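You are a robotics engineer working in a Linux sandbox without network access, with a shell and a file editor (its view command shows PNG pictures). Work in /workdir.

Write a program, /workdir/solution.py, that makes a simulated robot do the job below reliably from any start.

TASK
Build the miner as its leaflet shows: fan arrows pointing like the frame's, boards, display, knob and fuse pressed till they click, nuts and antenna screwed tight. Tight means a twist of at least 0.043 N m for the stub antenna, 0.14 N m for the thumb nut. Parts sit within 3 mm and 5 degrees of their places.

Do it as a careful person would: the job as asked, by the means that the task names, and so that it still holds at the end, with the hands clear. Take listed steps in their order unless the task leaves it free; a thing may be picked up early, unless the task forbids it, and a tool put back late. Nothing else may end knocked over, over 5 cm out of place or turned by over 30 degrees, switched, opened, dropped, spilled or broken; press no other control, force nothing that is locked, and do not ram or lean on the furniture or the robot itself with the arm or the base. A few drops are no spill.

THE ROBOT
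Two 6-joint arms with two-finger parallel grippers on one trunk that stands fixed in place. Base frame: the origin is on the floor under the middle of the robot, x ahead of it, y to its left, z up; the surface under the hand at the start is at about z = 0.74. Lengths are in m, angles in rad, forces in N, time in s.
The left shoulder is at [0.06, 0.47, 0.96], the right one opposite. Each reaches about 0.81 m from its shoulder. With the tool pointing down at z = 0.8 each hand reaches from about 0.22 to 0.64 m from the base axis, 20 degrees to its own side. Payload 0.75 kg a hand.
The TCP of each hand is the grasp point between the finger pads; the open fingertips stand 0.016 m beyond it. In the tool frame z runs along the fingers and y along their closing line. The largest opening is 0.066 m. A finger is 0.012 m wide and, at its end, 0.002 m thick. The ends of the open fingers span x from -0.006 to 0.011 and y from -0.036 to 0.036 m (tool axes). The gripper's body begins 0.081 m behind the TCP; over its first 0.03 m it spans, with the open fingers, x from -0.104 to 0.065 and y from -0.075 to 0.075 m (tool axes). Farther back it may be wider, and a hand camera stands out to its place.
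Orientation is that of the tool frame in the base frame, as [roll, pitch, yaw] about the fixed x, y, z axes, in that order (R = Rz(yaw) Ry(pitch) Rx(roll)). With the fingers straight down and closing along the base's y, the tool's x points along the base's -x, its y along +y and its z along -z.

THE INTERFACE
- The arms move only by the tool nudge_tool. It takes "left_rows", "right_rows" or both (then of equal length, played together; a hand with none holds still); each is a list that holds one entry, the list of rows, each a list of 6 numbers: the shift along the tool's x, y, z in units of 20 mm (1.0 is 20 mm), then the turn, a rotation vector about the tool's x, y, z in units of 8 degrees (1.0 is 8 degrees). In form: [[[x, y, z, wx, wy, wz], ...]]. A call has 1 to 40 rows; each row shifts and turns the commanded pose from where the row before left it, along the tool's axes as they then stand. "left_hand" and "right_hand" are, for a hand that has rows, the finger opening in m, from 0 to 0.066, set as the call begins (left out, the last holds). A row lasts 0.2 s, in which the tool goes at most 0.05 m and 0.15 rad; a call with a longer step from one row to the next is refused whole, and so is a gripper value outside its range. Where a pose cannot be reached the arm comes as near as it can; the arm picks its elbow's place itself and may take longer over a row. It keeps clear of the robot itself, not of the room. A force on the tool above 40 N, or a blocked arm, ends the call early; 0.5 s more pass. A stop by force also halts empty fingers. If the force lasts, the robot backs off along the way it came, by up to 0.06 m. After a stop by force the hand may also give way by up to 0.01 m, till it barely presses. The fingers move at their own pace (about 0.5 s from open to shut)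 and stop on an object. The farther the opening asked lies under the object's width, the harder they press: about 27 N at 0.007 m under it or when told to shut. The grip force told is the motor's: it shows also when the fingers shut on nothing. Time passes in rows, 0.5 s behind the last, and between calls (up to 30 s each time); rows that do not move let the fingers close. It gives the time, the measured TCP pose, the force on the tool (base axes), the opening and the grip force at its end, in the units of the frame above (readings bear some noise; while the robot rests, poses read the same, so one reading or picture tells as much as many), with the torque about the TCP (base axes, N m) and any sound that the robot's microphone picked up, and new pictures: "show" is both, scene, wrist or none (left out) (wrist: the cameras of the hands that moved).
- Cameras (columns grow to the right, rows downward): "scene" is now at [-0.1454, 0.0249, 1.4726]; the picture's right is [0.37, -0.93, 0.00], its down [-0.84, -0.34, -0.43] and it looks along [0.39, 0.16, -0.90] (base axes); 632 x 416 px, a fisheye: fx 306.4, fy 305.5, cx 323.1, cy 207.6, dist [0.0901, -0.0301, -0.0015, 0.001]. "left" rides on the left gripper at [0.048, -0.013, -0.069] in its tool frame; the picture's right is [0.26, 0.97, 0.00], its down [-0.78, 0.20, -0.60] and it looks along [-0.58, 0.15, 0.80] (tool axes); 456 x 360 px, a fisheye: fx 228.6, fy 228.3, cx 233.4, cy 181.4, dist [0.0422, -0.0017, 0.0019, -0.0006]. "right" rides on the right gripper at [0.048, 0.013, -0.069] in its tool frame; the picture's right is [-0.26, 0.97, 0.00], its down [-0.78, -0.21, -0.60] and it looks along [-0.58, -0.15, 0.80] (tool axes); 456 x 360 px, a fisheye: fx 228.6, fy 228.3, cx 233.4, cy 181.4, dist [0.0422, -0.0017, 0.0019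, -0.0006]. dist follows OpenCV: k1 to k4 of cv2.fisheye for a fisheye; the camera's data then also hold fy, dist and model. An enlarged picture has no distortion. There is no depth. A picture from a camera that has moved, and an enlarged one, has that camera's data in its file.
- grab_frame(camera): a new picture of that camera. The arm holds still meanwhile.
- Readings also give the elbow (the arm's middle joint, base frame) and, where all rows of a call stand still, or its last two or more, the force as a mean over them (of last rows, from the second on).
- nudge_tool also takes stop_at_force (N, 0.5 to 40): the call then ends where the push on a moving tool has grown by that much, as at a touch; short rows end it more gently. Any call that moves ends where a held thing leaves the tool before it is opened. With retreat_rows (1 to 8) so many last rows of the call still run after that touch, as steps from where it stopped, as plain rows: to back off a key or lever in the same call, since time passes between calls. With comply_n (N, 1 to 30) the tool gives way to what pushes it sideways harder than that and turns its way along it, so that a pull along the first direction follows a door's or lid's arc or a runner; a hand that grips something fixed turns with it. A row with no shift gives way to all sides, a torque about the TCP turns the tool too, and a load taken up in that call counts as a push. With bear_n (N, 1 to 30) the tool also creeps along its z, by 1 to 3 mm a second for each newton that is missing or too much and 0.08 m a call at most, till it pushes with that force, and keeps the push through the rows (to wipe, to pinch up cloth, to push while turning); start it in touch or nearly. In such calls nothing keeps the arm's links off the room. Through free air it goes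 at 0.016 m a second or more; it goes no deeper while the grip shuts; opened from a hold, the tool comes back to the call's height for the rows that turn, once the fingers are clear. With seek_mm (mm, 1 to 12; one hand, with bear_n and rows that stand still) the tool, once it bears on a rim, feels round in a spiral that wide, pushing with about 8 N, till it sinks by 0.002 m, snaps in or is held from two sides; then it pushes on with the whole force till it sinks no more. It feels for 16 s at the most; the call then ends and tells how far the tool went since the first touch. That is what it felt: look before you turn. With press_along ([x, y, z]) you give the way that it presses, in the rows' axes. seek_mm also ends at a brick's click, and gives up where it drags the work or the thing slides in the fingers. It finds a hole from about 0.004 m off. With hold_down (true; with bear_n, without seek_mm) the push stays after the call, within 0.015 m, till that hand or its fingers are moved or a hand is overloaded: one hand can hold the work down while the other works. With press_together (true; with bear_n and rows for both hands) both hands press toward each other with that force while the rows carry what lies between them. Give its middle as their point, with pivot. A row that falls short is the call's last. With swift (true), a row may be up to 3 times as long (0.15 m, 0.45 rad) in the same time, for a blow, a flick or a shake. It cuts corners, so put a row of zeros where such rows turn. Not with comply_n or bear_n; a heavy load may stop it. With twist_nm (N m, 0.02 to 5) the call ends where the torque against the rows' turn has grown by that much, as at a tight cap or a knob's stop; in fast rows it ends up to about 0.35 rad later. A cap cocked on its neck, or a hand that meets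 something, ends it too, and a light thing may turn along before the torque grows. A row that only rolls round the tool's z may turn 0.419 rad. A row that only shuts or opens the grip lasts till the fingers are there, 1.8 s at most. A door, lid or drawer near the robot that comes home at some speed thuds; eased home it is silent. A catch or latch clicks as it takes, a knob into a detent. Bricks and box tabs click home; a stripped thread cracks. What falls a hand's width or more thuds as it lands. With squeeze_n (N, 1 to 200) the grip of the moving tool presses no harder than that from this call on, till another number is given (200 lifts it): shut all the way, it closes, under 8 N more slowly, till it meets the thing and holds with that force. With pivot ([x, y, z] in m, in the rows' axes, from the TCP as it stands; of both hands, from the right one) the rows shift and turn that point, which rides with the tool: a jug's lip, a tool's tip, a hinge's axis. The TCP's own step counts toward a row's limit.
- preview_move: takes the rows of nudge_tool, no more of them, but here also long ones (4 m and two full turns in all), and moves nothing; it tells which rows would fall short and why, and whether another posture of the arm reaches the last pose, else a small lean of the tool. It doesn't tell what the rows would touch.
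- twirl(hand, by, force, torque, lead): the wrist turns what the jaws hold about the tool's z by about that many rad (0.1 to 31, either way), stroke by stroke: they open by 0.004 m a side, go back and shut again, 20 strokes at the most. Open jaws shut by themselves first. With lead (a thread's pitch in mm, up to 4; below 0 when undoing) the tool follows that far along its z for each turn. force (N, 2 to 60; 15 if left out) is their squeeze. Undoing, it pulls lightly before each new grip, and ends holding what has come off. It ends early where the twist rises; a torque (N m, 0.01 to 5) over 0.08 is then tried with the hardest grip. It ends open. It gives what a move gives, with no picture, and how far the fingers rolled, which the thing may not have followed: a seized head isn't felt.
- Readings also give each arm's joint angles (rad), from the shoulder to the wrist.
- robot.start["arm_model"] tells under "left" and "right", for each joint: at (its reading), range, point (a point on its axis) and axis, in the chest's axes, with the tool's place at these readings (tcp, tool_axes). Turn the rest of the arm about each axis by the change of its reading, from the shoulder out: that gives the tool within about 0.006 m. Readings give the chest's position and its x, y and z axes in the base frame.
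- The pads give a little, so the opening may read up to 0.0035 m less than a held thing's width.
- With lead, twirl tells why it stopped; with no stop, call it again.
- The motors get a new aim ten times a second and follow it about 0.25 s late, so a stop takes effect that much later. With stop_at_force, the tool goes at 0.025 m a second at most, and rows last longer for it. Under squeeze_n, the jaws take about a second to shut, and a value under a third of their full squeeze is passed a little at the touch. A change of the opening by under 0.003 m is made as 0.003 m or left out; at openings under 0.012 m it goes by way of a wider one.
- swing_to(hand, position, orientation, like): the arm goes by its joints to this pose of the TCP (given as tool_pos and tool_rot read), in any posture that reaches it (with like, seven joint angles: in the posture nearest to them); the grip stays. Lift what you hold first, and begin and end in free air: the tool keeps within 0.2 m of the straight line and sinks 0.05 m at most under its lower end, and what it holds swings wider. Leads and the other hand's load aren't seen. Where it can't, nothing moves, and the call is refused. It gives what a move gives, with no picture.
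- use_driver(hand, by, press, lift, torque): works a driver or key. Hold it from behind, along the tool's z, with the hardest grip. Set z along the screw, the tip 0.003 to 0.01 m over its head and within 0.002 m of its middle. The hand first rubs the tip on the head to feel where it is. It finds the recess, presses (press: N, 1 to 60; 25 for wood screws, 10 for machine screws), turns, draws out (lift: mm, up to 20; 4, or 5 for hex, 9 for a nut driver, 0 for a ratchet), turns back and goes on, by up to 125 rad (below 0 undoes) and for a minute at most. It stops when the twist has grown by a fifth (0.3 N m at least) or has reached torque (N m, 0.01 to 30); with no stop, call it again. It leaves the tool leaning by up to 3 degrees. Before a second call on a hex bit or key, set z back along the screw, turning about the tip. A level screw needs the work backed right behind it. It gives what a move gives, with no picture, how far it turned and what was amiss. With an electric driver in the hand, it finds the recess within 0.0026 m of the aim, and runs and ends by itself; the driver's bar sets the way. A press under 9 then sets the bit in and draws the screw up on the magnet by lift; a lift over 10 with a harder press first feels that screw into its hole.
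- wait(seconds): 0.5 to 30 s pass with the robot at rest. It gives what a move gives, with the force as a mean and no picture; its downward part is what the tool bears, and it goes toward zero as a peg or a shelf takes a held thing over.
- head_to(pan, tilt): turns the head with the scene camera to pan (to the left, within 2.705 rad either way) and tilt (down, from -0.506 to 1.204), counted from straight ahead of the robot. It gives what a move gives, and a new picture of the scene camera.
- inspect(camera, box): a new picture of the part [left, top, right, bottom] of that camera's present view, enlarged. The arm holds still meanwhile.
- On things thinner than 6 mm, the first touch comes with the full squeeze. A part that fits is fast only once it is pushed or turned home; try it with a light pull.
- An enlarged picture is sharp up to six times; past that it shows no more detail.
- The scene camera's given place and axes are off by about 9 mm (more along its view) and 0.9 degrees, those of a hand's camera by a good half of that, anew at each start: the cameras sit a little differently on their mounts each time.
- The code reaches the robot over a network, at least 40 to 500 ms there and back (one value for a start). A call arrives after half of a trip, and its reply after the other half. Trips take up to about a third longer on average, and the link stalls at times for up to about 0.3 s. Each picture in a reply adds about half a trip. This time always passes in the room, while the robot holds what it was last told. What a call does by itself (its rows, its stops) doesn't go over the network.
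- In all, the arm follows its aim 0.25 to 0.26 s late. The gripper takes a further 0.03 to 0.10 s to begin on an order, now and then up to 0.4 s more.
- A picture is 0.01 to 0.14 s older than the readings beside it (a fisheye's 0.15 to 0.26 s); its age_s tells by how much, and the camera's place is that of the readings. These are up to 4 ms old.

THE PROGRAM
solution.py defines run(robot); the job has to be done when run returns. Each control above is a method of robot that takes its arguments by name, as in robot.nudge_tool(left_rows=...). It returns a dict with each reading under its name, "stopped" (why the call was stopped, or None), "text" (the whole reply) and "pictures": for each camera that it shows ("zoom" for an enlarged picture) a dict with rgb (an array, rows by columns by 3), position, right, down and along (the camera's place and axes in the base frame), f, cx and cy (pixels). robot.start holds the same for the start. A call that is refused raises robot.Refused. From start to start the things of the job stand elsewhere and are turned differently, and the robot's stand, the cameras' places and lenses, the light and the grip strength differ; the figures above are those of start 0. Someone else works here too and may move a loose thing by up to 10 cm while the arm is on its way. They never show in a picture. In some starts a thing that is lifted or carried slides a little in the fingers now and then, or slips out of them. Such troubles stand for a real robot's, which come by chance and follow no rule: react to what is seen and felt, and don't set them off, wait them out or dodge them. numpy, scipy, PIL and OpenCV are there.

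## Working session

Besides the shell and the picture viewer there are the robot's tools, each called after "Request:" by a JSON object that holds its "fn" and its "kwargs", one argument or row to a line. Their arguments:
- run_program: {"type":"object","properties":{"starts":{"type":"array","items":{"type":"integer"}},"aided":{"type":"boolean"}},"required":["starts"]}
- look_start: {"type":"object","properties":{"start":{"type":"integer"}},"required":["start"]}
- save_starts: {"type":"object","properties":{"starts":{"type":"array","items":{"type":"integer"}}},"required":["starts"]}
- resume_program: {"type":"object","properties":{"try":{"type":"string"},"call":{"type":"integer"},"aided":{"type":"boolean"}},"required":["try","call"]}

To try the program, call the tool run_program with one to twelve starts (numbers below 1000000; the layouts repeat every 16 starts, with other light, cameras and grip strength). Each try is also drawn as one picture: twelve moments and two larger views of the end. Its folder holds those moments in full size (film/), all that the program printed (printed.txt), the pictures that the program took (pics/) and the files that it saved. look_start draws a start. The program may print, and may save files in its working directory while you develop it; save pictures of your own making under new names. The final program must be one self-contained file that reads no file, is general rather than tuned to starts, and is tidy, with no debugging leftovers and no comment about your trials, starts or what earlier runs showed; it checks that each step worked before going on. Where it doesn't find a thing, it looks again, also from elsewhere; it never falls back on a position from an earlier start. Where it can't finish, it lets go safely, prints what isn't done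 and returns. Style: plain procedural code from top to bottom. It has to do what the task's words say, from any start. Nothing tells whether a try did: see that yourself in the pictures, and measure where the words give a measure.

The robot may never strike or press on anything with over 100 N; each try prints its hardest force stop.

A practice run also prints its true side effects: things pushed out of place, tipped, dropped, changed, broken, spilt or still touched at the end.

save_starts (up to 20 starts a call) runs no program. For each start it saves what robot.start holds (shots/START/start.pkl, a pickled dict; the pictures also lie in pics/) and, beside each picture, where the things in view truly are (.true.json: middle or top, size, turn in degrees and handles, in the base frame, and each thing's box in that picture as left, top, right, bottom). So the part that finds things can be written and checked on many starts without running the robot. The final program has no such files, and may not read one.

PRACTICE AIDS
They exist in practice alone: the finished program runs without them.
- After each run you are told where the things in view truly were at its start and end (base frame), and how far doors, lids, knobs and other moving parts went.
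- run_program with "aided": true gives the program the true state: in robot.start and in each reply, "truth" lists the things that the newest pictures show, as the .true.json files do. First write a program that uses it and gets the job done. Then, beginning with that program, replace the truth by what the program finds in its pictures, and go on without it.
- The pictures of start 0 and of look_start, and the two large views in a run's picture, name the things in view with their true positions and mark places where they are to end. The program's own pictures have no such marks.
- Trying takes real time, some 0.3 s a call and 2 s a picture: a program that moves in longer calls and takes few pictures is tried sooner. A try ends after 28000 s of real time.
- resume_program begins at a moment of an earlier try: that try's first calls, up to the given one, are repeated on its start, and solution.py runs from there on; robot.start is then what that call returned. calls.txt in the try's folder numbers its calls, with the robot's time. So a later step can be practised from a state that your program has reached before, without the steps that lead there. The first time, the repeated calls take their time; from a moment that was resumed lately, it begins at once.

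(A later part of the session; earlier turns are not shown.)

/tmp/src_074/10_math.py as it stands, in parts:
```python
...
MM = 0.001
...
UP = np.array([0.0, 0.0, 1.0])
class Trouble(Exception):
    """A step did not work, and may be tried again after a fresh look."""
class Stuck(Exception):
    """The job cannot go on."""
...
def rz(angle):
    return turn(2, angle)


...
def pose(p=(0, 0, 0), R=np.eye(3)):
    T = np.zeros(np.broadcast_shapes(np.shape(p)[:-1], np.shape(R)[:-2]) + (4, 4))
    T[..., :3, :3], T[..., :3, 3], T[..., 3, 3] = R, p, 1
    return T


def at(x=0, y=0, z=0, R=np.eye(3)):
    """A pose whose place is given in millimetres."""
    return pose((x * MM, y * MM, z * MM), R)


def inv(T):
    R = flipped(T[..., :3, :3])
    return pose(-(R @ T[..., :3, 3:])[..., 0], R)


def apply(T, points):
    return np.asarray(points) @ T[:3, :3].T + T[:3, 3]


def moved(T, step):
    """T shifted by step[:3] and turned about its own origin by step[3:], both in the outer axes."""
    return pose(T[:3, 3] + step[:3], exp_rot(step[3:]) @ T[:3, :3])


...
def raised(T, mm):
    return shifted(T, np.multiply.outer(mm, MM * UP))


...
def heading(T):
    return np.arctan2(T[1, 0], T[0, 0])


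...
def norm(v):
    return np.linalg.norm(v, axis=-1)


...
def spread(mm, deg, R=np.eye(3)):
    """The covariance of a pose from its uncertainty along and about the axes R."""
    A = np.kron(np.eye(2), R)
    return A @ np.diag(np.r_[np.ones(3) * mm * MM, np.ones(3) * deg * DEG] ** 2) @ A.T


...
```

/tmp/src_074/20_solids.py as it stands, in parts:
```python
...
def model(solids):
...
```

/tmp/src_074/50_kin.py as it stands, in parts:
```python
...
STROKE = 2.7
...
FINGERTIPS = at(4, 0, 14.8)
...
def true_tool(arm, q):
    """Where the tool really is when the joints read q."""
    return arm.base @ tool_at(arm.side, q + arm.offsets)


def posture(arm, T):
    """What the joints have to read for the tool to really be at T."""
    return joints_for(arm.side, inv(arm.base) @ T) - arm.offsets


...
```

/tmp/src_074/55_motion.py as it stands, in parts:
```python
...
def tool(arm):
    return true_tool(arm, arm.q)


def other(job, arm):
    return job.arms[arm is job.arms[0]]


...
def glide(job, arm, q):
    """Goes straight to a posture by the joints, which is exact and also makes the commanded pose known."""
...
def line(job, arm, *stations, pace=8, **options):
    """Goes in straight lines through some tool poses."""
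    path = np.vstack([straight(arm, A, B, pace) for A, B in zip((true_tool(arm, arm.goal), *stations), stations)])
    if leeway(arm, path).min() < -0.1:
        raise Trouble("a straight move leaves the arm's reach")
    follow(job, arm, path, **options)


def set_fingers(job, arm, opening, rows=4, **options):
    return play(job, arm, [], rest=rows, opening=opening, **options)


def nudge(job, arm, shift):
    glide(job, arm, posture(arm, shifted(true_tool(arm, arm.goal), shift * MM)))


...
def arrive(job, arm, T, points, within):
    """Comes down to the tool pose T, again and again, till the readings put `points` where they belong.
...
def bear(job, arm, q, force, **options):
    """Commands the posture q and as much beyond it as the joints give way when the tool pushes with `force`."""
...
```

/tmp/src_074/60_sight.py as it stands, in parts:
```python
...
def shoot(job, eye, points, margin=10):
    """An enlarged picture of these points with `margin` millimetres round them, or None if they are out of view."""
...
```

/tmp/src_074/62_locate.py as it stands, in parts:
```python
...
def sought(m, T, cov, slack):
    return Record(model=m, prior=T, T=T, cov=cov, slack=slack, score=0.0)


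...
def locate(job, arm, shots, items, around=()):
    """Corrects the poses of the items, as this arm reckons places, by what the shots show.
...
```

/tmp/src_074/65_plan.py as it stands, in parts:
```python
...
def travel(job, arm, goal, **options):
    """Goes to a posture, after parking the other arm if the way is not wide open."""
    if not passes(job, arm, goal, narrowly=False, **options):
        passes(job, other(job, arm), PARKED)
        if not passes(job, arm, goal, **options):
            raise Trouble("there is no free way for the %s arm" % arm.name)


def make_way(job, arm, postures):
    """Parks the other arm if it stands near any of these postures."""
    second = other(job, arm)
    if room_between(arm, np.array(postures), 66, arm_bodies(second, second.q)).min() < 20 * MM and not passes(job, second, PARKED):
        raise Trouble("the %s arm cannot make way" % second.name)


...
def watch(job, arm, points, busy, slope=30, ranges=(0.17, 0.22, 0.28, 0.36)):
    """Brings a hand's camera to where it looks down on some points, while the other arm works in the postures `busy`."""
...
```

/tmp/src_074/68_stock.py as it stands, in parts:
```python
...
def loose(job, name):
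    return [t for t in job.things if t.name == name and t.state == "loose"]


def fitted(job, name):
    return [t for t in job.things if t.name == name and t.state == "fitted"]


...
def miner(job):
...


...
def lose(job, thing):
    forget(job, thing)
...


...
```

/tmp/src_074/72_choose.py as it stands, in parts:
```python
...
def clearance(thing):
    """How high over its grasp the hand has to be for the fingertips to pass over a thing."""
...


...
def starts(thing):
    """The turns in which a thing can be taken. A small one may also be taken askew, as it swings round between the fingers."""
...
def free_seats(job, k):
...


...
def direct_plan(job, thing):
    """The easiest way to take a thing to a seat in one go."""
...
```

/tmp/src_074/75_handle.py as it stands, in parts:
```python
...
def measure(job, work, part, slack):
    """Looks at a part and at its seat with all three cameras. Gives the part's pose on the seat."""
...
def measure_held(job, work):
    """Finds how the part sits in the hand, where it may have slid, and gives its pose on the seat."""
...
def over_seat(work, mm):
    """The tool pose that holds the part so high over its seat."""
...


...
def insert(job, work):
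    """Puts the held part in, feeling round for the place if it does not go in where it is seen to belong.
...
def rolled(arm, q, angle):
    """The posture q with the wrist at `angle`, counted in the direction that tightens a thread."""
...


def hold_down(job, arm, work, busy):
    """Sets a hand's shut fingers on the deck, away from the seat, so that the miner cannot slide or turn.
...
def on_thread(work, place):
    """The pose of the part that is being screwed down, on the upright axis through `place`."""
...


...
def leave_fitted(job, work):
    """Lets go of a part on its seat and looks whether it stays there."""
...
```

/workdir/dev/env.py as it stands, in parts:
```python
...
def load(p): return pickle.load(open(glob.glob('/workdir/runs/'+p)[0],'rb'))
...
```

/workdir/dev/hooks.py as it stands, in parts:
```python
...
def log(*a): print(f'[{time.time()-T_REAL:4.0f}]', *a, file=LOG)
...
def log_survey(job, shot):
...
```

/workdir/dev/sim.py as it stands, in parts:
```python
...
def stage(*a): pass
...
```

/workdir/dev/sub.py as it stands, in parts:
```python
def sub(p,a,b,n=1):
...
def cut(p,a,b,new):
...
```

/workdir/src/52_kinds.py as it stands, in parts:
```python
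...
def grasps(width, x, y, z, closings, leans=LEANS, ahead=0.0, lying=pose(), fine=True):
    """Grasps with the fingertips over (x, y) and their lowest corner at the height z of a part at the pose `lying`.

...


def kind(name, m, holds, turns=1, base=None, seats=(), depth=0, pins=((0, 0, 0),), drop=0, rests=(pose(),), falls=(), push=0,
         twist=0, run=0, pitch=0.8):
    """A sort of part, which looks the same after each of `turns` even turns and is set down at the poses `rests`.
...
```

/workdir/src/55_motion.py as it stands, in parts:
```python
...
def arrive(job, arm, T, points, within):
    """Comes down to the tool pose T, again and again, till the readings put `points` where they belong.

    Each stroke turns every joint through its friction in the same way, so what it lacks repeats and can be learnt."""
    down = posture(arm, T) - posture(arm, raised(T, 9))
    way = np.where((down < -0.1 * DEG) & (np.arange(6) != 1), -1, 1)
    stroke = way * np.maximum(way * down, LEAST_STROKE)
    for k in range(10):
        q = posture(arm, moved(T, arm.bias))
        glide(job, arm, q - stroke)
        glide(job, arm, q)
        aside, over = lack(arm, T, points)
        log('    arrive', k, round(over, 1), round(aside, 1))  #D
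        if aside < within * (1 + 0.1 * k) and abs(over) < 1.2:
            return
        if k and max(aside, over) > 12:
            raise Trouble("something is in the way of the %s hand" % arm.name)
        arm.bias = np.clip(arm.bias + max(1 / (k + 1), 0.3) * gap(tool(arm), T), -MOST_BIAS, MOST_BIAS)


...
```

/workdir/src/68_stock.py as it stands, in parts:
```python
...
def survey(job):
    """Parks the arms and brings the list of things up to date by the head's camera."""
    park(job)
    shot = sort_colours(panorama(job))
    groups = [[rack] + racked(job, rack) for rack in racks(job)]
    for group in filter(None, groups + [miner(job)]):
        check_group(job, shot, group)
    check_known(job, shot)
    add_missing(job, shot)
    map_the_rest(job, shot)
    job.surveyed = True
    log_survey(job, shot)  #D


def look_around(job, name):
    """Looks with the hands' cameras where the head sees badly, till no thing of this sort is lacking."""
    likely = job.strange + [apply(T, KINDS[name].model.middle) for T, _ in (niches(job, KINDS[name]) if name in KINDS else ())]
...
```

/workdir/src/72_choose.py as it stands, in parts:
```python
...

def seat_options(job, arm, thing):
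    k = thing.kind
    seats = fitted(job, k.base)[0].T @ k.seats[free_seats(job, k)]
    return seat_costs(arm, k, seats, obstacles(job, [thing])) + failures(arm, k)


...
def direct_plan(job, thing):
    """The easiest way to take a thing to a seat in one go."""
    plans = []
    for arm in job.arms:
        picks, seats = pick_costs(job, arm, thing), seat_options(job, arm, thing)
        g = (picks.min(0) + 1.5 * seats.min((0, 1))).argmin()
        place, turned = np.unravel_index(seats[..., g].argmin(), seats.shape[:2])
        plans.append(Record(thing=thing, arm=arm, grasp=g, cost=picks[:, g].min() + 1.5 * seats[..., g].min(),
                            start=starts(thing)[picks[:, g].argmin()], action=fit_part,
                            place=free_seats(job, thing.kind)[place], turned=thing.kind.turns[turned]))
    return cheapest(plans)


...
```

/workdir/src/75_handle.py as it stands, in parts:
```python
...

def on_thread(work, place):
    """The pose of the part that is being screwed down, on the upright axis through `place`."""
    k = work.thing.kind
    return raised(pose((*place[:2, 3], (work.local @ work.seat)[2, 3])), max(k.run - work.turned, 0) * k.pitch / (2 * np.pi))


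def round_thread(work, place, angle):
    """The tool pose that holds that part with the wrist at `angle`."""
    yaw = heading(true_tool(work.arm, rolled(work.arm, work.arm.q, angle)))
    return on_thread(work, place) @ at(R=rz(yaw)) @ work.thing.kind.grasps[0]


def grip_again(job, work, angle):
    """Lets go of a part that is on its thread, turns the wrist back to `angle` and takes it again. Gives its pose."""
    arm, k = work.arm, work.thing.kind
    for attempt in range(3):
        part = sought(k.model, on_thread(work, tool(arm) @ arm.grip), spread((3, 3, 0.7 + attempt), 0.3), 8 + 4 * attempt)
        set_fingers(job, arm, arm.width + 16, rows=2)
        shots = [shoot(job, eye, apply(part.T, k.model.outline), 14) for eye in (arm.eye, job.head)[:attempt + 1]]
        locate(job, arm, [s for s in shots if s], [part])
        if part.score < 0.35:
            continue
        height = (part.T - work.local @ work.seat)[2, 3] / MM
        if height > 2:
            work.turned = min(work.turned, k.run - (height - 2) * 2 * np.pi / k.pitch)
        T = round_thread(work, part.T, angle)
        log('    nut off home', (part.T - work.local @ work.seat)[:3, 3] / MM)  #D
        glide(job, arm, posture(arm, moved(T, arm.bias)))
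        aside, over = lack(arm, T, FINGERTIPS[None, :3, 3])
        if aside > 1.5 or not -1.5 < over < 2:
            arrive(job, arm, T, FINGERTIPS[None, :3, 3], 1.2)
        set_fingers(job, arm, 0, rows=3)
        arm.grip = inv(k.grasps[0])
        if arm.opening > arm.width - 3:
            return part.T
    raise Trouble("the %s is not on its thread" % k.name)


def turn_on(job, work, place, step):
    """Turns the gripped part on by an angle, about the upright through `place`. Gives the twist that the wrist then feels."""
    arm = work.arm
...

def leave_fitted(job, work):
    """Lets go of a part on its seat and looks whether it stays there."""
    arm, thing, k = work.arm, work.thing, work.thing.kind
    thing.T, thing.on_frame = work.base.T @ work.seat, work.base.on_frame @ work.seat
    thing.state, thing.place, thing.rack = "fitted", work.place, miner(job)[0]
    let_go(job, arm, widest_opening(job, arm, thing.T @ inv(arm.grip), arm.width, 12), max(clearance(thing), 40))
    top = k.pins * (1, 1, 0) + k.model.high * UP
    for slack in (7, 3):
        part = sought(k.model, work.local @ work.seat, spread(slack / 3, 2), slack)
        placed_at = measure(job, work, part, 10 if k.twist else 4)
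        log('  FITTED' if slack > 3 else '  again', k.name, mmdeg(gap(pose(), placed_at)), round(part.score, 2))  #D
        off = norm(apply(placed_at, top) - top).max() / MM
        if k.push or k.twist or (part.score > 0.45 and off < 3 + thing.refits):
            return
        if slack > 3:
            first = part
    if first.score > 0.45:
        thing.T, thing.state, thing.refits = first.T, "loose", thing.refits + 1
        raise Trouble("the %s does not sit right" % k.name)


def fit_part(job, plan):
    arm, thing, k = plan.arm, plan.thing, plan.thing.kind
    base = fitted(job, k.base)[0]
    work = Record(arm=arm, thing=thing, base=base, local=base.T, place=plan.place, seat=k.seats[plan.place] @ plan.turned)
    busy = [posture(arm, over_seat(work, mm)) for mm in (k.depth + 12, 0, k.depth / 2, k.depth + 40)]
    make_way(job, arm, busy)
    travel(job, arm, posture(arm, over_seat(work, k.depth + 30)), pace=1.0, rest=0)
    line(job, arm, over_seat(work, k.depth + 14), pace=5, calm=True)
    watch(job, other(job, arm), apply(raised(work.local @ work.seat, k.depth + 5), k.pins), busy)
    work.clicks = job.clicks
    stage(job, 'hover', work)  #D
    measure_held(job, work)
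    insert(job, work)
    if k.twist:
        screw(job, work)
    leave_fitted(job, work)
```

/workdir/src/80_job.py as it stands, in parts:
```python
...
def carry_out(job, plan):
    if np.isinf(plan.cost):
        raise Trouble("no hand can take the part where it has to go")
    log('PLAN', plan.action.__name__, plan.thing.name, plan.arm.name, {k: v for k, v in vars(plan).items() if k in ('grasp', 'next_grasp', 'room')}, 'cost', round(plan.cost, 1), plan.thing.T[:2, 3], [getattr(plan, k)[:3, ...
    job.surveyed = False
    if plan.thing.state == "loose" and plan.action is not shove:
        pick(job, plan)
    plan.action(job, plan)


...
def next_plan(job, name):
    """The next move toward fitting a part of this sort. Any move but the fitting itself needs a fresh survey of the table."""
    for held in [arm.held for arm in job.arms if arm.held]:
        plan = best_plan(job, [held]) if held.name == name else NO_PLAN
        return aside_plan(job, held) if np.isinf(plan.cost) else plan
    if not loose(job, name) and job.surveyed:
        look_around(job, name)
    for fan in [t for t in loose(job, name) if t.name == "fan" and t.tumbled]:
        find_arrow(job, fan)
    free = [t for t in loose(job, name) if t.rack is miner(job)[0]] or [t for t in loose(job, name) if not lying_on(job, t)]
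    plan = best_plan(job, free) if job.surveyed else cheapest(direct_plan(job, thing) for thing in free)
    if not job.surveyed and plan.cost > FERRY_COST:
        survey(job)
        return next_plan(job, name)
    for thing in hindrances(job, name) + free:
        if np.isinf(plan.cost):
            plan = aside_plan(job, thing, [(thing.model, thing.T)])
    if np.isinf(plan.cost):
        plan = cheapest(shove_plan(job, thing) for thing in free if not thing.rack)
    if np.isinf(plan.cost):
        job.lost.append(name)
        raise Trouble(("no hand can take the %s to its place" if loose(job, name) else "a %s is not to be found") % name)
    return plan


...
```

```bash
cd /workdir; for f in runs/07[1-4]*/log.txt; do awk -v f=$f '/PLAN/{plan=$3" "$4" "$5" "$6} /arrive 2/{o=$(NF-1); if (o>3.4) print f, plan, "|", prev2, "|", $0} {if ($0 !~ /arrive/) prev2=substr($0,1,70)}' $f; done | cut -c6-220
```

```text
071_start106/log.txt PLAN thumb nut right | [ 682]   call 575 swing_to stopped (right hand): the force on the tool | [ 682]     arrive 2 69.1 60.3
071_start96/log.txt display right grasp 3 | [1140]   call 856 swing_to stopped (right hand): the force on the tool | [1140]     arrive 2 45.5 22.7
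074_start124/log.txt fit_part fuse right {'grasp': | [1773]   grip change [ 0.11 -0.69  0.55  0.03 -1.01 -0.51] on seat [ 0 | [1782]     arrive 2 3.5 2.0
074_start124/log.txt fit_part fuse right {'grasp': | [1817]   poked 2.746435001892099 6.309299569384224 | [1831]     arrive 2 4.1 1.3
074_start124/log.txt fit_part fuse right {'grasp': | [1864]   poked 2.5579848474166194 13.669021685726094 | [1876]     arrive 2 11.1 6.4
074_start124/log.txt fit_part fuse right {'grasp': | [1946]   grip change [-1.13  0.06 -3.37  0.04  2.7  -0.01] on seat [-1 | [1956]     arrive 2 9.2 3.1
074_start124/log.txt fit_part fuse right {'grasp': | [2028]   grip change [-0.75 -0.16 -1.49 -0.27 -3.86 -0.02] on seat [ 0 | [2038]     arrive 2 5.9 4.0
074_start124/log.txt fit_part fuse right {'grasp': | [2066]   poked 5.243708002684283 9.437094466670525 | [2079]     arrive 2 6.2 0.1
074_start124/log.txt fit_part fuse right {'grasp': | [2107]   poked 2.4925757713334447 8.901902235975573 | [2118]     arrive 2 6.2 0.7
074_start124/log.txt fit_part fuse right {'grasp': | [2151]   poked 3.004054991894226 8.810632224639303 | [2163]     arrive 2 6.2 0.4
074_start124/log.txt fit_part fuse right {'grasp': | [2197]   poked 4.0226681160860265 9.266205952614149 | [2209]     arrive 2 6.9 1.6
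074_start124/log.txt fit_part fuse right {'grasp': | [2246]   poked 4.358778713068244 8.807751282897122 | [2257]     arrive 2 6.3 0.5
074_start124/log.txt fit_part fuse right {'grasp': | [2288]   poked 5.844642627985443 8.52567280472503 | [2299]     arrive 2 6.2 1.7
074_start124/log.txt fit_part fuse right {'grasp': | [2383]   grip change [-8.2  -0.03 -7.64 -0.26 -3.15 -0.23] on seat [-6 | [2392]     arrive 2 7.4 2.5
074_start124/log.txt fit_part fuse right {'grasp': | [2463]   grip change [-0.01 -0.29 -0.03 -0.38 -0.72 -0.13] on seat [ 1 | [2471]     arrive 2 6.1 1.7
074_start124/log.txt fit_part fuse right {'grasp': | [2502]   poked 5.155611095905553 8.234859546831384 | [2513]     arrive 2 5.8 1.1
074_start124/log.txt fit_part fuse right {'grasp': | [2541]   poked 3.569624318864923 8.315888705556176 | [2551]     arrive 2 6.0 0.6
074_start124/log.txt fit_part fuse right {'grasp': | [2574]   poked 3.0598054797835896 8.87901994306237 | [2584]     arrive 2 6.1 1.2
074_start124/log.txt fit_part fuse right {'grasp': | [2608]   poked 3.9310094461678555 8.466577229663791 | [2617]     arrive 2 5.8 1.1
074_start124/log.txt fit_part fuse right {'grasp': | [2642]   poked 2.8044548406079466 8.43719962786349 | [2651]     arrive 2 5.8 0.1
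074_start124/log.txt fit_part fuse right {'grasp': | [2673]   poked 4.49179492570794 8.270177780485273 | [2682]     arrive 2 5.9 0.8
074_start124/log.txt fit_part fuse right {'grasp': | [2707]   poked 1.9470913676192165 8.395916312846865 | [2717]     arrive 2 6.1 0.2
074_start124/log.txt fit_part fuse right {'grasp': | [2741]   poked 4.300843559194567 8.220478142008126 | [2750]     arrive 2 5.5 0.4
074_start124/log.txt fit_part fuse right {'grasp': | [2773]   poked 3.4435821792150016 8.331437132263625 | [2783]     arrive 2 5.6 0.9
074_start124/log.txt fit_part fuse right {'grasp': | [2807]   poked 1.4309675344601545 8.418607605202887 | [2817]     arrive 2 6.0 1.1
074_start124/log.txt fit_part fuse right {'grasp': | [2886]   grip change [-1.17 -0.33  0.7  -0.49  1.37  0.17] on seat [-0 | [2893]     arrive 2 7.3 2.3
074_start124/log.txt fit_part fuse right {'grasp': | [2951]   grip change [-0.77 -0.11 -0.07 -0.57  0.91  0.08] on seat [-0 | [2957]     arrive 2 7.0 1.1
074_start126/log.txt PLAN fit_part thumb nut | [1050]     nut off home [ 3.1  -3.47  0.23] | [1065]     arrive 2 7.7 5.0
074_start126/log.txt PLAN fit_part thumb nut | [1108]     nut off home [ 7.88 -9.2  -0.05] | [1118]     arrive 2 7.8 4.1
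```

```bash
cd /workdir; grep -h "hold down" -A4 runs/074_start126/log.txt | cut -c1-330; grep -l "robot's body" runs/0[67]*/log.txt; grep -h "robot's body" runs/0[67]*/log.txt | cut -c1-260 | head; grep -h "hold down\|NO HELPER" runs/07[14]*/log.txt | cut -c1-120
```

```text
[ 724]   hold down [76.   12.01  4.5 ] [-0.25 -0.43 -0.87] 10.8064557708184 40
[ 736] checkpoint 0604_held call 604
[ 737]     locate 0 [-0.34  0.56 -0.05  0.01  0.    0.  ] r:0.72/484/w1.0
[ 737]     nut off home [-1.28 -0.81  3.86]
[ 745]     turned 7.1 0.05 18.8 [ 0.2 -3.7  2.1]
--
[ 922]   hold down [-76.   -12.01   5.54] [ 0.66  0.24 -0.71] 11.166298759770598 200
[ 941]   call 712 nudge_tool None left hand out of reach, approached as far as the arm can: row 3 (row 3: the arm would meet the robot's body; short by 0.004 m and 0.017 rad)
[ 941] checkpoint 0712_held call 712
[ 943]     locate 0 [-0.46 -0.09 -0.23  0.02  0.    0.  ] r:0.71/466/w1.0
[ 943]     nut off home [-0.04  0.32  3.7 ]
--
[1269]   hold down [-75.98 -11.99   4.5 ] [ 0.5  -0.   -0.87] 12.370137542029314 80
[1276] checkpoint 0884_held call 884
[1278]     locate 0 [-0.3  -0.18  0.01  0.   -0.   -0.  ] r:0.20/384/w1.0
[1280]     locate 0 [-11.73 -14.3   -4.07   0.02  -0.01   0.  ] r:0.61/350/w0.3 s:0.00/11/w1.0
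[1280]     nut off home [-17.16 -10.18  -0.17]
runs/060_start0/log.txt
runs/067_start52/log.txt
runs/067_start54/log.txt
runs/069_start85/log.txt
runs/071_start103/log.txt
runs/074_start112/log.txt
runs/074_start124/log.txt
runs/074_start126/log.txt
[ 167]   call 1000 nudge_tool None right hand out of reach, approached as far as the arm can: row 3 (row 3: the arm would meet the robot's body; short by 0.003 m and 0.0 rad) | heard: snap
[1404]   call 1037 nudge_tool None left hand out of reach, approached as far as the arm can: row 2 (row 2: the arm would meet the robot's body; short by 0.005 m and 0.017 rad) | heard: snap
[1312]   call 1059 nudge_tool None right hand out of reach, approached as far as the arm can: row 1 (row 1: the arm would meet the robot's body; short by 0.003 m and 0.0 rad)
[1313]   call 1060 nudge_tool None right hand out of reach, approached as far as the arm can: row 2 (row 2: the arm would meet the robot's body; short by 0.007 m and 0.017 rad)
[1315]   call 1061 nudge_tool None right hand out of reach, approached as far as the arm can: row 1 (row 1: the arm would meet the robot's body; short by 0.003 m and 0.0 rad)
[1336]   call 1078 nudge_tool None right hand out of reach, approached as far as the arm can: row 2 (row 2: the arm would meet the robot's body; short by 0.008 m and 0.017 rad)
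[1337]   call 1079 nudge_tool None right hand out of reach, approached as far as the arm can: row 1 (row 1: the arm would meet the robot's body; short by 0.003 m and 0.0 rad)
[1338]   call 1080 nudge_tool None right hand out of reach, approached as far as the arm can: row 1 (row 1: the arm would meet the robot's body; short by 0.004 m and 0.0 rad)
[1308]   call 899 nudge_tool None right hand out of reach, approached as far as the arm can: row 40 (row 40: the arm would meet the robot's body; short by 0.001 m and 0.087 rad)
[1308]   call 900 nudge_tool None right hand out of reach, approached as far as the arm can: row 1 (row 1: the arm would meet the robot's body; short by 0.001 m and 0.07 rad)
[ 778]   hold down [76.  12.   4.5] [ 0.38 -0.32 -0.87] 11.187135452086382 160
[ 970]   hold down [-76.   -11.99   4.5 ] [-0.09  0.49 -0.87] 7.155433271733506 120
[1288]   hold down [ 76.  -36.    4.5] [-0.09 -0.49 -0.87] 10.066829485190667 80
[ 780]   hold down [76.   12.01  4.5 ] [-0.38 -0.32 -0.87] 11.016119537811564 40
[ 990]   hold down [-76.  -12.    4.5] [ 0.5  -0.   -0.87] 10.118337460430004 120
[1368]   hold down [ 75.99 -12.01   5.54] [-0.54 -0.45 -0.71] 9.357930784927369 80
[ 768]   hold down [76.  12.   4.5] [-0.25 -0.43 -0.87] 10.427072560700745 40
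[ 977]   hold down [-75.99 -12.     4.5 ] [ 0.5  -0.   -0.87] 9.358987500559412 120
[1342]   hold down [ 75.99 -12.     5.54] [-0.35 -0.61 -0.71] 8.438411780998967 40
[ 687]   hold down [76.  12.   4.5] [-0.25 -0.43 -0.87] 10.978413350032357 40
[ 906]   hold down [-75.99 -12.01   4.5 ] [ 0.38  0.32 -0.87] 9.25186477036825 160
[ 910]   hold down [-75.99 -12.01   5.54] [ 0.71  0.   -0.71] 9.34288914420278 200
[1296]   NO HELPER
[ 776]   hold down [76.  12.   4.5] [-0.09 -0.49 -0.87] 10.615263466648095 80
[ 775]   hold down [76.  12.   4.5] [ 0.47 -0.17 -0.87] 8.495455715992472 80
[1043]   hold down [-76.  -12.    4.5] [-0.25  0.43 -0.87] 10.58709046906181 120
[1452]   hold down [ 76.  -36.    4.5] [-0.09 -0.49 -0.87] 10.190307742936591 80
[ 896]   hold down [-76.  -12.    4.5] [ 0.5  -0.   -0.87] 8.263163538755336 120
[1176]   hold down [76.  12.   4.5] [-0.38 -0.32 -0.87] 10.65269313805084 80
[1601]   hold down [ 75.99 -35.99   4.5 ] [-0.38 -0.32 -0.87] 10.092714947740525 40
[ 762]   hold down [75.99 11.99  4.5 ] [-0.09 -0.49 -0.87] 10.730998301443417 80
[1008]   hold down [-76.   -11.98   4.5 ] [ 0.5  -0.   -0.87] 9.301491411406126 120
[1377]   hold down [ 75.99 -36.     4.5 ] [-0.38 -0.32 -0.87] 9.992484305646977 40
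[ 771]   hold down [76.   12.01  4.5 ] [-0.38 -0.32 -0.87] 10.805274081911342 40
[1044]   hold down [-76.   -12.01   4.5 ] [ 0.47  0.17 -0.87] 8.748879356556108 120
[1461]   NO HELPER
[ 810]   hold down [76.   12.    5.54] [-0.54  0.45 -0.71] 11.084196981783311 120
[1067]   hold down [-75.99 -12.     5.54] [ 0.66  0.24 -0.71] 10.08634728806712 200
[1580]   hold down [ 75.98 -12.01   5.54] [-0.54 -0.45 -0.71] 8.518645787613462 40
[ 724]   hold down [76.   12.01  4.5 ] [-0.25 -0.43 -0.87] 10.8064557708184 40
[ 922]   hold down [-76.   -12.01   5.54] [ 0.66  0.24 -0.71] 11.166298759770598 200
[1269]   hold down [-75.98 -11.99   4.5 ] [ 0.5  -0.   -0.87] 12.370137542029314 80
```

```bash
cd /workdir; cat src/50_kin.py | sed -n 1,79p; cat src/70_start.py | sed -n 1,30p; cat dev/t_res.py
```

```text
# ---------------------------------------------------------------- the arms' geometry

SHOULDER = np.array([0.06, 0.47, 0.96])
UPPER_ARM = np.array([0.05955, 0.0, 0.3])
FOREARM, HAND = 0.3, 0.2
LOWEST_JOINTS = np.array([-1.9, -1.0, 0.42, -1.6, 0.25, -2.98])
HIGHEST_JOINTS = np.array([1.9, 1.19, 2.7, 1.6, 2.14, 2.98])
SAG = np.array([2.4, 1.7]) * DEG
PLAY = np.array([0.2, 0.7, 0.27, 0.2, 0.15, 0.25]) * DEG
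LEAST_STROKE = np.array([0.45, 0.8, 0.6, 0.5, 0.5, 0.5]) * DEG
STROKE = 2.7
STIFFNESS = np.array([80, 215, 230, 60, 85, 20])
MOST_BIAS = np.r_[4 * MM, 4 * MM, 9 * MM, [1.5 * DEG] * 3]
FINGERTIPS = at(4, 0, 14.8)


def shoulder(side):
    return SHOULDER * (1, side, 1)


def linkage(side, q):
    """Elbow, wrist and tool pose for joint angles; `side` is 1 on the left and -1 on the right."""
    q = np.moveaxis(q, -1, 0)
    upper = rz(-side * q[0]) @ ry(q[1])
    fore = upper @ ry(q[2] - np.pi / 2)
    elbow = shoulder(side) + upper @ UPPER_ARM
    wrist = elbow + FOREARM * fore[..., 0]
    R = fore @ rx(-side * q[3]) @ ry(q[4]) @ rx(-side * q[5]) @ ry(np.pi / 2)
    return elbow, wrist, pose(wrist + HAND * R[..., 2], R)


def tool_at(side, q):
    return linkage(side, q)[2]


def joints_for(side, T):
    """The joint angles for tool poses; the arm is stretched out toward those that lie too far."""
    d = T[..., :3, 3] - HAND * T[..., :3, 2] - shoulder(side)
    upper, crook = norm(UPPER_ARM), np.arctan2(UPPER_ARM[0], UPPER_ARM[2])
    span = np.clip(norm(d), 0.05, upper + FOREARM - 1e-6)
    q0 = -side * np.arctan2(d[..., 1], d[..., 0])
    q1 = (np.arctan2(norm(d[..., :2]), d[..., 2]) - crook
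          - np.arccos((upper ** 2 + span ** 2 - FOREARM ** 2) / (2 * upper * span)))
    q2 = np.pi + crook - np.arccos((upper ** 2 + FOREARM ** 2 - span ** 2) / (2 * upper * FOREARM))
    M = flipped(rz(-side * q0) @ ry(q1 + q2 - np.pi / 2)) @ T[..., :3, :3] @ ry(-np.pi / 2)
    return np.stack([q0, q1, q2, -side * np.arctan2(M[..., 1, 0], -M[..., 2, 0]), np.arccos(np.clip(M[..., 0, 0], -1, 1)),
                     -side * np.arctan2(M[..., 0, 1], M[..., 0, 2])], axis=-1)


def true_tool(arm, q):
    """Where the tool really is when the joints read q."""
    return arm.base @ tool_at(arm.side, q + arm.offsets)


def posture(arm, T):
    """What the joints have to read for the tool to really be at T."""
    return joints_for(arm.side, inv(arm.base) @ T) - arm.offsets


def leeway(arm, q):
    """How far a posture is from the nearest limit, in radians; below zero it is out of reach."""
    both = np.minimum(q, q + arm.offsets), np.maximum(q, q + arm.offsets)
    return np.minimum(both[0] - LOWEST_JOINTS, HIGHEST_JOINTS - both[1]).min(-1)


def sag(side, q):
    """How far shoulder and elbow hang below their command."""
    elbow, wrist, T = linkage(side, q)
    load, hang = (wrist + T[..., :3, 3]) / 2, np.zeros(np.shape(q))
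    hang[..., 1] = SAG[0] * norm((load - shoulder(side))[..., :2])
    hang[..., 2] = SAG[1] * norm((load - elbow)[..., :2])
    return hang


def pointing_down(yaw, lean=0.0):
    """The tool's axes with its x toward `yaw` and its fingers leaning toward its x."""
    return rz(yaw) @ rx(np.pi) @ ry(lean)


# ---------------------------------------------------------------- getting ready

def new_job(robot):
    job = Record(robot=robot, things=[], scenery=[], lost=[], sightings=[], clicks=0, doubt=4, surveyed=False)
    job.arms = [Record(name=name, side=side, held=None, grasp=0, failed=Counter(), bias=np.zeros(6))
                for name, side in (("left", 1), ("right", -1))]
    take_readings(job, robot.start)
    for arm in job.arms:
        arm.eye = make_eye(arm.name, robot.start["pictures"][arm.name], arm, robot.start)
        lose_aim(arm)
    job.head = make_eye("scene", call(job, "head_to", pan=0.0, tilt=0.9)["pictures"]["scene"])
    job.eyes = [arm.eye for arm in job.arms] + [job.head]
    set_calibration(job, np.zeros(42))
    return job


def sight_fingers(job, arm):
    """Finds how the hand's camera sits by looking at the fingers."""
    for opening in (66, 36):
        set_fingers(job, arm, opening)
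        m, T = model(finger_solids(arm.opening)), tool(arm)
        shot = shoot(job, arm.eye, apply(T, np.array([[0, -44, 0], [0, 44, 0]]) * MM))
        tries = [fit(m, moved(T, np.r_[shift * T[:3, 2], 0, 0, 0]), spread(7, 1.2), shot, 16) for shift in (0, -6 * MM, 6 * MM)]
        found = max(tries, key=lambda f: f.score)
        log(arm.name, 'fingers', mmdeg(gap(pose(), inv(T) @ found.T)), [round(f.score, 2) for f in tries]); show('fing', shot, [(m, found.T)])  #D
        if found.score > 0.3:
            record_sighting(job, shot, found, None)
    set_fingers(job, arm, 66, rows=1)



def resumed(robot, path):
    job = restore(robot, path)
    for t in job.things: t.tumbled = getattr(t, 'tumbled', False)
    for a in job.arms: lose_aim(a)
    return job

def go_on(job, names=None):
    try:
        get_clear(job); survey(job)
        for k in list(KINDS.values())[1:]:
            if names is None or k.name in names: persevere(job, fit_all, k)
    except Stuck as e: log('STUCK', e)
```

```bash
cd /workdir; cat dev/sub.py; cat > /tmp/e1.py <<'EOF'
exec(open('dev/sub.py').read())
sub('55', '''        if k and max(aside, over) > 12:
''', '''        if k and max(aside, over) > (12 if k == 1 else 5):
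''')
cut('75', 'def on_thread(work, place):', 'def leave_fitted(job, work):', '''def on_thread(work, place):
    """The pose of the part that is being screwed down, on the upright axis through `place`."""
    k = work.thing.kind
    return raised(pose((*place[:2, 3], (work.local @ work.seat)[2, 3])), max(k.run - work.thread.turned, 0) * k.pitch / (2 * np.pi))


def round_thread(work, place, angle):
    """The tool pose that holds that part with the wrist at `angle`."""
    yaw = heading(true_tool(work.arm, rolled(work.arm, work.arm.q, angle)))
    return on_thread(work, place) @ at(R=rz(yaw)) @ work.thing.kind.grasps[0]


def grip_on_thread(job, work, place, angle):
    """Lowers the open fingers round a part that is on its thread near `place`, and shuts them. Gives its pose."""
    arm, k = work.arm, work.thing.kind
    for attempt in range(3):
        part = sought(k.model, on_thread(work, place), spread((3, 3, 0.7 + attempt), 0.3), 8 + 4 * attempt)
        shots = [shoot(job, eye, apply(part.T, k.model.outline), 14) for eye in (arm.eye, job.head)[:attempt + 1]]
        locate(job, arm, [s for s in shots if s], [part])
        if part.score > 0.35:
            break
    else:
        raise Trouble("the %s is not seen on its thread" % k.name)
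    height = (part.T - work.local @ work.seat)[2, 3] / MM
    if height > 2:
        work.thread.turned = min(work.thread.turned, k.run - (height - 2) * 2 * np.pi / k.pitch)
    log('    nut off home', (part.T - work.local @ work.seat)[:3, 3] / MM)  #D
    arrive(job, arm, round_thread(work, part.T, angle), FINGERTIPS[None, :3, 3], 1.3)
    set_fingers(job, arm, 0, rows=3)
    arm.width, arm.grip = k.widths[0], inv(k.grasps[0])
    if arm.opening < arm.width - 3:
        raise Trouble("the fingers missed the %s" % k.name)
    return part.T


def grip_again(job, work, angle):
    """Lets go of that part, turns the wrist back to `angle` over it, and takes it again. Gives its pose."""
    arm, place = work.arm, tool(work.arm) @ work.arm.grip
    set_fingers(job, arm, arm.width + 18, rows=2)
    nudge(job, arm, 13 * UP)
    glide(job, arm, posture(arm, raised(round_thread(work, place, angle), 13)))
    return grip_on_thread(job, work, place, angle)


def turn_on(job, work, place, step):
    """Turns the gripped part on by an angle, about the upright through `place`. Gives the twist that the wrist then feels."""
    arm = work.arm
    work.thread.turned += step
    glide(job, arm, posture(arm, moved(raised(round_thread(work, place, step - arm.side * arm.goal[5]), -1), arm.bias)))
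    log('    turned', round(work.thread.turned, 1), arm.twist, arm.opening, arm.force)  #D
    return arm.twist


def runs_free(work):
    return work.thread.turned < work.thing.kind.run - 2.4


def spin_down(job, work, place):
    """Turns the part as far as the wrist goes or the thread surely runs free, and notes the twist of that."""
    step = min(STROKE + work.arm.side * work.arm.goal[5], work.thing.kind.run - 2 - work.thread.turned)
    pieces = int(step / 2) + 1
    work.thread.idle += [turn_on(job, work, place, step / pieces) for _ in range(pieces)]


def tighten(job, work, place):
    """Turns the part on in a few short steps. Tells whether it has resisted, till the pads slipped round it or nearly so."""
    arm, twists = work.arm, []
    while len(twists) < 6 and arm.sure and arm.opening > arm.width - 2.4:
        twists.append(turn_on(job, work, place, 0.45))
        rise = np.interp(work.thread.turned - work.thing.kind.run, (6, 16), (0.07, 0.02))
        if len(twists) > 2 and np.mean(twists[-3:]) > np.clip(np.median(work.thread.idle), 0.04, 0.08) + rise:
            return True
    return False


def screw(job, work):
    """Turns the part in the fingers down its thread till it has resisted the hardest grip twice running."""
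    arm, thing, helper, firm = work.arm, work.thing, other(job, work.arm), 0
    sweep = [rolled(arm, arm.q, angle) for angle in np.linspace(-STROKE, STROKE, 9)]
    make_way(job, arm, sweep)
    arm.held, thing.T, thing.state, thing.rack = None, work.base.T @ work.seat, "loose", miner(job)[0]
    if not work.thread.turned:
        spin_down(job, work, work.local @ work.seat)
    holding = hold_down(job, helper, work, sweep)
    stage(job, 'held', work)  #D
    for _ in range(30):
        if holding and not helper.sure:
            glide(job, helper, helper.goal)
            bear(job, helper, helper.q, -12 * UP)
        if runs_free(work):
            grip_again(job, work, -STROKE)
            spin_down(job, work, work.local @ work.seat)
        else:
            firm = firm + 1 if tighten(job, work, grip_again(job, work, -1.4)) else 0
        if firm == 2:
            break
    set_fingers(job, arm, arm.width + 16, rows=2)
    nudge(job, helper, 30 * UP)
    if firm < 2:
        raise Stuck("the %s does not get tight" % thing.name)


''')
cut('75', 'def fit_part(job, plan):', None, '''def new_work(job, plan):
    thing, k = plan.thing, plan.thing.kind
    base = fitted(job, k.base)[0]
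    return Record(arm=plan.arm, thing=thing, base=base, local=base.T, place=plan.place, seat=k.seats[plan.place] @ plan.turned,
                  clicks=job.clicks, thread=job.threads.setdefault((k.name, plan.place), Record(turned=0.0, idle=[0.05])))


def hover(job, work, height, **options):
    """Brings the hand over a seat, and the other hand's camera to where it sees that."""
    arm, k = work.arm, work.thing.kind
    busy = [posture(arm, over_seat(work, mm)) for mm in (height - 2, 0, height / 2, height + 26)]
    make_way(job, arm, busy)
    travel(job, arm, posture(arm, over_seat(work, height + 16)), pace=1.0, rest=0, **options)
    line(job, arm, over_seat(work, height), pace=5, calm=True)
    watch(job, other(job, arm), apply(raised(work.local @ work.seat, k.depth + 5), k.pins), busy)
    stage(job, 'hover', work)  #D


def fit_part(job, plan):
    work = new_work(job, plan)
    hover(job, work, plan.thing.kind.depth + 14)
    measure_held(job, work)
    insert(job, work)
    if plan.thing.kind.twist:
        work.thread.turned = 0.0
        screw(job, work)
    leave_fitted(job, work)


def screw_on(job, plan):
    """Goes on with a part that has been left on its thread."""
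    work, arm, k = new_work(job, plan), plan.arm, plan.thing.kind
    arm.grip, arm.bias = inv(k.grasps[0]), np.zeros(6)
    hover(job, work, clearance(plan.thing), opening=k.widths[0] + 24)
    part = sought(k.model, on_thread(work, work.local @ work.seat), spread(4, 2), 10)
    if norm(measure(job, work, part, 10)[:2, 3]) > 3 * MM or part.score < 0.35:
        lose(job, plan.thing)
        raise Trouble("the %s is not on its thread" % k.name)
    angle = -arm.side * arm.goal[5]
    line(job, arm, raised(round_thread(work, part.T, angle), 13), pace=5, calm=True)
    grip_on_thread(job, work, part.T, angle)
    screw(job, work)
    leave_fitted(job, work)

''')
sub('70', 'sightings=[], clicks=0,', 'sightings=[], threads={}, clicks=0,')
sub('72', '''def seat_options(job, arm, thing):
    k = thing.kind
    seats = fitted(job, k.base)[0].T @ k.seats[free_seats(job, k)]
''', '''def on_its_thread(thing):
    return bool(thing.rack and thing.kind.twist)


def seats_for(job, thing):
    """The seats that a thing may go to."""
    k = thing.kind
    nearest = norm((fitted(job, k.base)[0].T @ k.seats - thing.T)[:, :3, 3]).argmin()
    return [nearest] if on_its_thread(thing) else free_seats(job, k)


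def seat_options(job, arm, thing):
    k = thing.kind
    seats = fitted(job, k.base)[0].T @ k.seats[seats_for(job, thing)]
''')
sub('72', '''start=starts(thing)[picks[:, g].argmin()], action=fit_part,
                            place=free_seats(job, thing.kind)[place],''', '''start=starts(thing)[picks[:, g].argmin()], action=screw_on if on_its_thread(thing) else fit_part,
                            place=seats_for(job, thing)[place],''')
sub('80', 'plan.action is not shove:', 'plan.action not in (shove, screw_on):')
sub('80', '''    for fan in [t for t in loose(job, name) if t.name == "fan" and t.tumbled]:''', '''    for thing in filter(on_its_thread, loose(job, name)):
        return direct_plan(job, thing)
    for fan in [t for t in loose(job, name) if t.name == "fan" and t.tumbled]:''')
sub('68', '''            log_survey(job, shot)  #D



def shows_arrow''', '''            log_survey(job, shot)  #D


def shows_arrow''')
EOF
python3 /tmp/e1.py; grep -n "work.turned\|work.idle" src/*.py; grep -n "clicks" src/*.py | cut -c1-160
```

```text
def sub(p,a,b,n=1):
    p='/workdir/src/'+[f for f in __import__('os').listdir('/workdir/src') if f.startswith(p)][0]
    s=open(p).read(); assert s.count(a)>=1,(p,a); assert n==0 or s.count(a)==n,(p,a,s.count(a)); open(p,'w').write(s.replace(a,b))
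def cut(p,a,b,new):
    p='/workdir/src/'+[f for f in __import__('os').listdir('/workdir/src') if f.startswith(p)][0]
    s=open(p).read(); i=s.index(a); j=s.index(b,i+1) if b else len(s); open(p,'w').write(s[:i]+new+s[j:])
src/55_motion.py:23:        job.clicks += "snap" in reply["text"] or "click" in reply["text"]
src/70_start.py:4:    job = Record(robot=robot, things=[], scenery=[], lost=[], sightings=[], threads={}, clicks=0, doubt=4, surveyed=False)
src/75_handle.py:320:    """Pushes down, harder and harder, till it clicks. Tells whether it has."""
src/75_handle.py:325:        log('  press', force, mmdeg(gap(true_tool(arm, q), tool(arm))), arm.force, job.clicks > work.clicks)  #D
src/75_handle.py:326:        if stopped or job.clicks > work.clicks:
src/75_handle.py:331:    return job.clicks > work.clicks
src/75_handle.py:494:                  clicks=job.clicks, thread=job.threads.setdefault((k.name, plan.place), Record(turned=0.0, idle=[0.05])))
```

```bash
cd /workdir; python3 - <<'EOF'
exec(open('dev/sub.py').read())
sub('75','''    glide(job, arm, posture(arm, raised(round_thread(work, place, angle), 13)))''','''    glide(job, arm, posture(arm, moved(raised(round_thread(work, place, angle), 13), arm.bias)))''')
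EOF
ls runs | tail -12; ls runs/080_start124 runs/076_start124 | head -60; cat runs/080_start124/log.txt | cut -c1-200 | tail -20; sed -n 88,107p src/30_models.py
```

```text
074_start112
074_start114
074_start121
074_start123
074_start124
074_start126
075_start124
076_start124
077_start124
078_start124
079_start124
080_start124
runs/076_start124:
calls.txt
cp_0087_gripped.pkl
film
film.png
log.txt
o001_c80.jpg
o002_c80.jpg
pics
printed.txt
s001.pkl
s002.pkl
solution.py
x003_a.jpg
x004_b.jpg

runs/080_start124:
calls.txt
cp_0103_pressed.pkl
film
film.png
log.txt
o001_c80.jpg
o002_c80.jpg
o003_c100.jpg
o004_c100.jpg
o005_c106.jpg
o006_c106.jpg
o007_c110.jpg
o008_c110.jpg
o009_c114.jpg
o010_c114.jpg
o011_c118.jpg
o012_c118.jpg
o013_c122.jpg
o014_c122.jpg
pics
printed.txt
s001.pkl
s002.pkl
s003.pkl
s004.pkl
s005.pkl
s006.pkl
s007.pkl
s008.pkl
s009.pkl
s010.pkl
s011.pkl
s012.pkl
s013.pkl
s014.pkl
solution.py
[ 130] GO plan 10.028225099390855 29.999999999999996 [ 24.   -10.     6.54] [-0.35 -0.61 -0.71]
[ 152]     locate 0 [ 5.79  0.04  1.55 -0.72  0.2  -6.56] s:0.58/600/w0.9 r:0.68/600/w0.9 l:0.48/600/w1.0
[ 152]     locate 0 [ 0.01  0.   -0.03  0.02  0.02  0.01] s:0.59/600/w0.8 r:0.69/600/w0.9 l:0.49/600/w1.0
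[ 152] GO down holder [ 5.05 -2.86  1.53 -0.5   0.54 -6.55] 0.69 hand [1.39 0.6  0.16] [-0.6  0.4  0. ] [-2.7  4.3  4.1] 4.4
[ 155] checkpoint 0103_pressed call 103
[ 157]     locate 0 [ 5.13 -0.35  0.94 -0.34  0.63 -7.18] s:0.60/600/w1.0 r:0.64/541/w1.0 l:0.66/432/w1.0
[ 158]     locate 0 [ 0.02 -0.    0.08 -0.07 -0.01 -0.01] s:0.58/600/w0.9 r:0.65/537/w1.0 l:0.66/435/w1.0
[ 158] GO pressed holder [ 4.29 -2.88  1.03 -0.04  0.74 -7.19] 0.66 hand [ 0.7  -0.11 -0.25] [0.4 0.5 0.2] [ 0.5 -0.9 29. ] 4.199999999999999
[ 161]     locate 0 [ 3.38 -2.55  3.96 -3.22 -0.06 -6.64] s:0.50/600/w0.9 r:0.66/600/w0.9 l:0.66/469/w1.0
[ 162]     locate 0 [ 0.   -0.01  0.03 -0.02  0.09 -0.03] s:0.48/600/w0.9 r:0.65/600/w0.9 l:0.66/459/w1.0
[ 162] GO 8 holder [ 1.65 -3.91  4.   -2.79  1.64 -6.67] 0.66 hand [-0.66 -1.53  4.28] [ 1.3  1.2 -3.6] [ 0.1 -0.2 30.7] 4.199999999999999
[ 165]     locate 0 [ 3.25 -3.32 11.77 -6.69 -2.39 -6.04] s:0.47/600/w0.9 r:0.62/600/w0.9 l:0.64/550/w0.9
[ 165]     locate 0 [ 0.02 -0.03  0.06 -0.09  0.02 -0.02] s:0.47/600/w0.9 r:0.61/600/w0.9 l:0.63/547/w0.9
[ 166] GO 16 holder [ 1.16 -4.53 11.83 -7.05  1.33 -6.05] 0.63 hand [-1.02 -1.76 14.64] [ 0.1 -0.2 -1.9] [ 1.  -0.6 29.9] 4.199999999999999
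[ 169]     locate 0 [  3.89  -3.64  17.98 -10.03  -4.35  -5.58] s:0.48/600/w0.9 r:0.58/600/w0.9 l:0.60/600/w0.9
[ 169]     locate 0 [ 0.04 -0.02  0.03 -0.07  0.01  0.02] s:0.47/600/w0.9 r:0.57/600/w0.9 l:0.61/600/w0.9
[ 169] GO 24 holder [  1.58  -5.14  18.01 -10.92   1.28  -5.56] 0.61 hand [-0.81 -1.07 22.39] [ 0.6 -0.3 -1.2] [-0.1 -0.7 30.7] 4.199999999999999
[ 173]     locate 0 [  3.86  -5.06  23.52 -12.86  -5.78  -5.61] s:0.47/600/w0.9 r:0.55/600/w0.9 l:0.59/600/w0.9
[ 173]     locate 0 [ 0.05 -0.04  0.08 -0.11  0.04 -0.05] s:0.42/600/w0.9 r:0.55/600/w0.9 l:0.58/600/w0.9
[ 173] GO 32 holder [  0.84  -6.37  23.6  -14.11   1.51  -5.65] 0.58 hand [-0.88 -1.41 30.74] [-0.1  0.  -2.1] [-0.1 -0.5 30.2] 4.199999999999999
def fuse_socket(colour, x, y, z0, z1):
    return socket(colour, x, y, z0, z1, (11.6, 4.6), (8.1, 1.1), 0.6)


def display_socket(colour, post_colour, x, y, z0, z1, posts):
    return (socket(colour, x, y, z0, z1, (8.2, 3), (6.5, 1.25), 0.85)
            + [lathe(post_colour, x + u, y + v, [(z0, 2), (z1, 2)]) for u, v in posts])


def deck_model():
    solids = [prism(SILVER, rounded(85, 45, 3), 0, 2), box(BLACK, -33.8, 33.8, 26.2, 33.8, 20, 27.9, 0.75),
              lathe(GOLD, -64, 24, [(2, 4.9), (5, 4.9)]), lathe(GOLD, -64, 24, [(5, 2.9), (9.3, 2.9), (10.3, 1.9)])]
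    for a in BOTH:
        solids += [spot(DARK, a * 70, a * 38, 2, 2.8), box(BLACK, a * 25, a * 32, 26.2, 33.8, 2, 20)]
    for x, y in BOARD_HOLES:
        solids += [lathe(GOLD, x - 6, y - 16, [(2, 3), (8, 3)]), lathe(GOLD, x - 6, y - 16, [(8, 1.4), (11.3, 1.4), (12.5, 0.4)])]
    return model(solids + fuse_socket(BLACK, 59, -22, 2, 12))


DECK = deck_model()
```

```bash
cd /workdir; python3 - <<'EOF'
import cv2, numpy as np, pickle
ims=[]
for f in ['076_start124/s001.pkl','080_start124/s003.pkl','080_start124/s013.pkl']:
    d=pickle.load(open('runs/'+f,'rb'))
    for s in d['shots']:
        im=s['picture']['rgb']; im=(255*(im/255.)**0.7).astype(np.uint8)
        ims.append(cv2.resize(im,(int(im.shape[1]*400/im.shape[0]),400),interpolation=cv2.INTER_CUBIC))
print([i.shape for i in ims])
W=1650; rows=[]; row=[]
for i in ims:
    if sum(r.shape[1] for r in row)+i.shape[1]>W: rows.append(row); row=[]
    row.append(i)
rows.append(row)
out=np.vstack([np.pad(np.hstack(r),((0,0),(0,W-sum(x.shape[1] for x in r)),(0,0))) for r in rows])
cv2.imwrite('dev/m.jpg',out[...,::-1])
EOF
```

```text
[(400, 400, 3), (400, 400, 3), (400, 400, 3), (400, 400, 3), (400, 400, 3), (400, 400, 3), (400, 400, 3)]
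```

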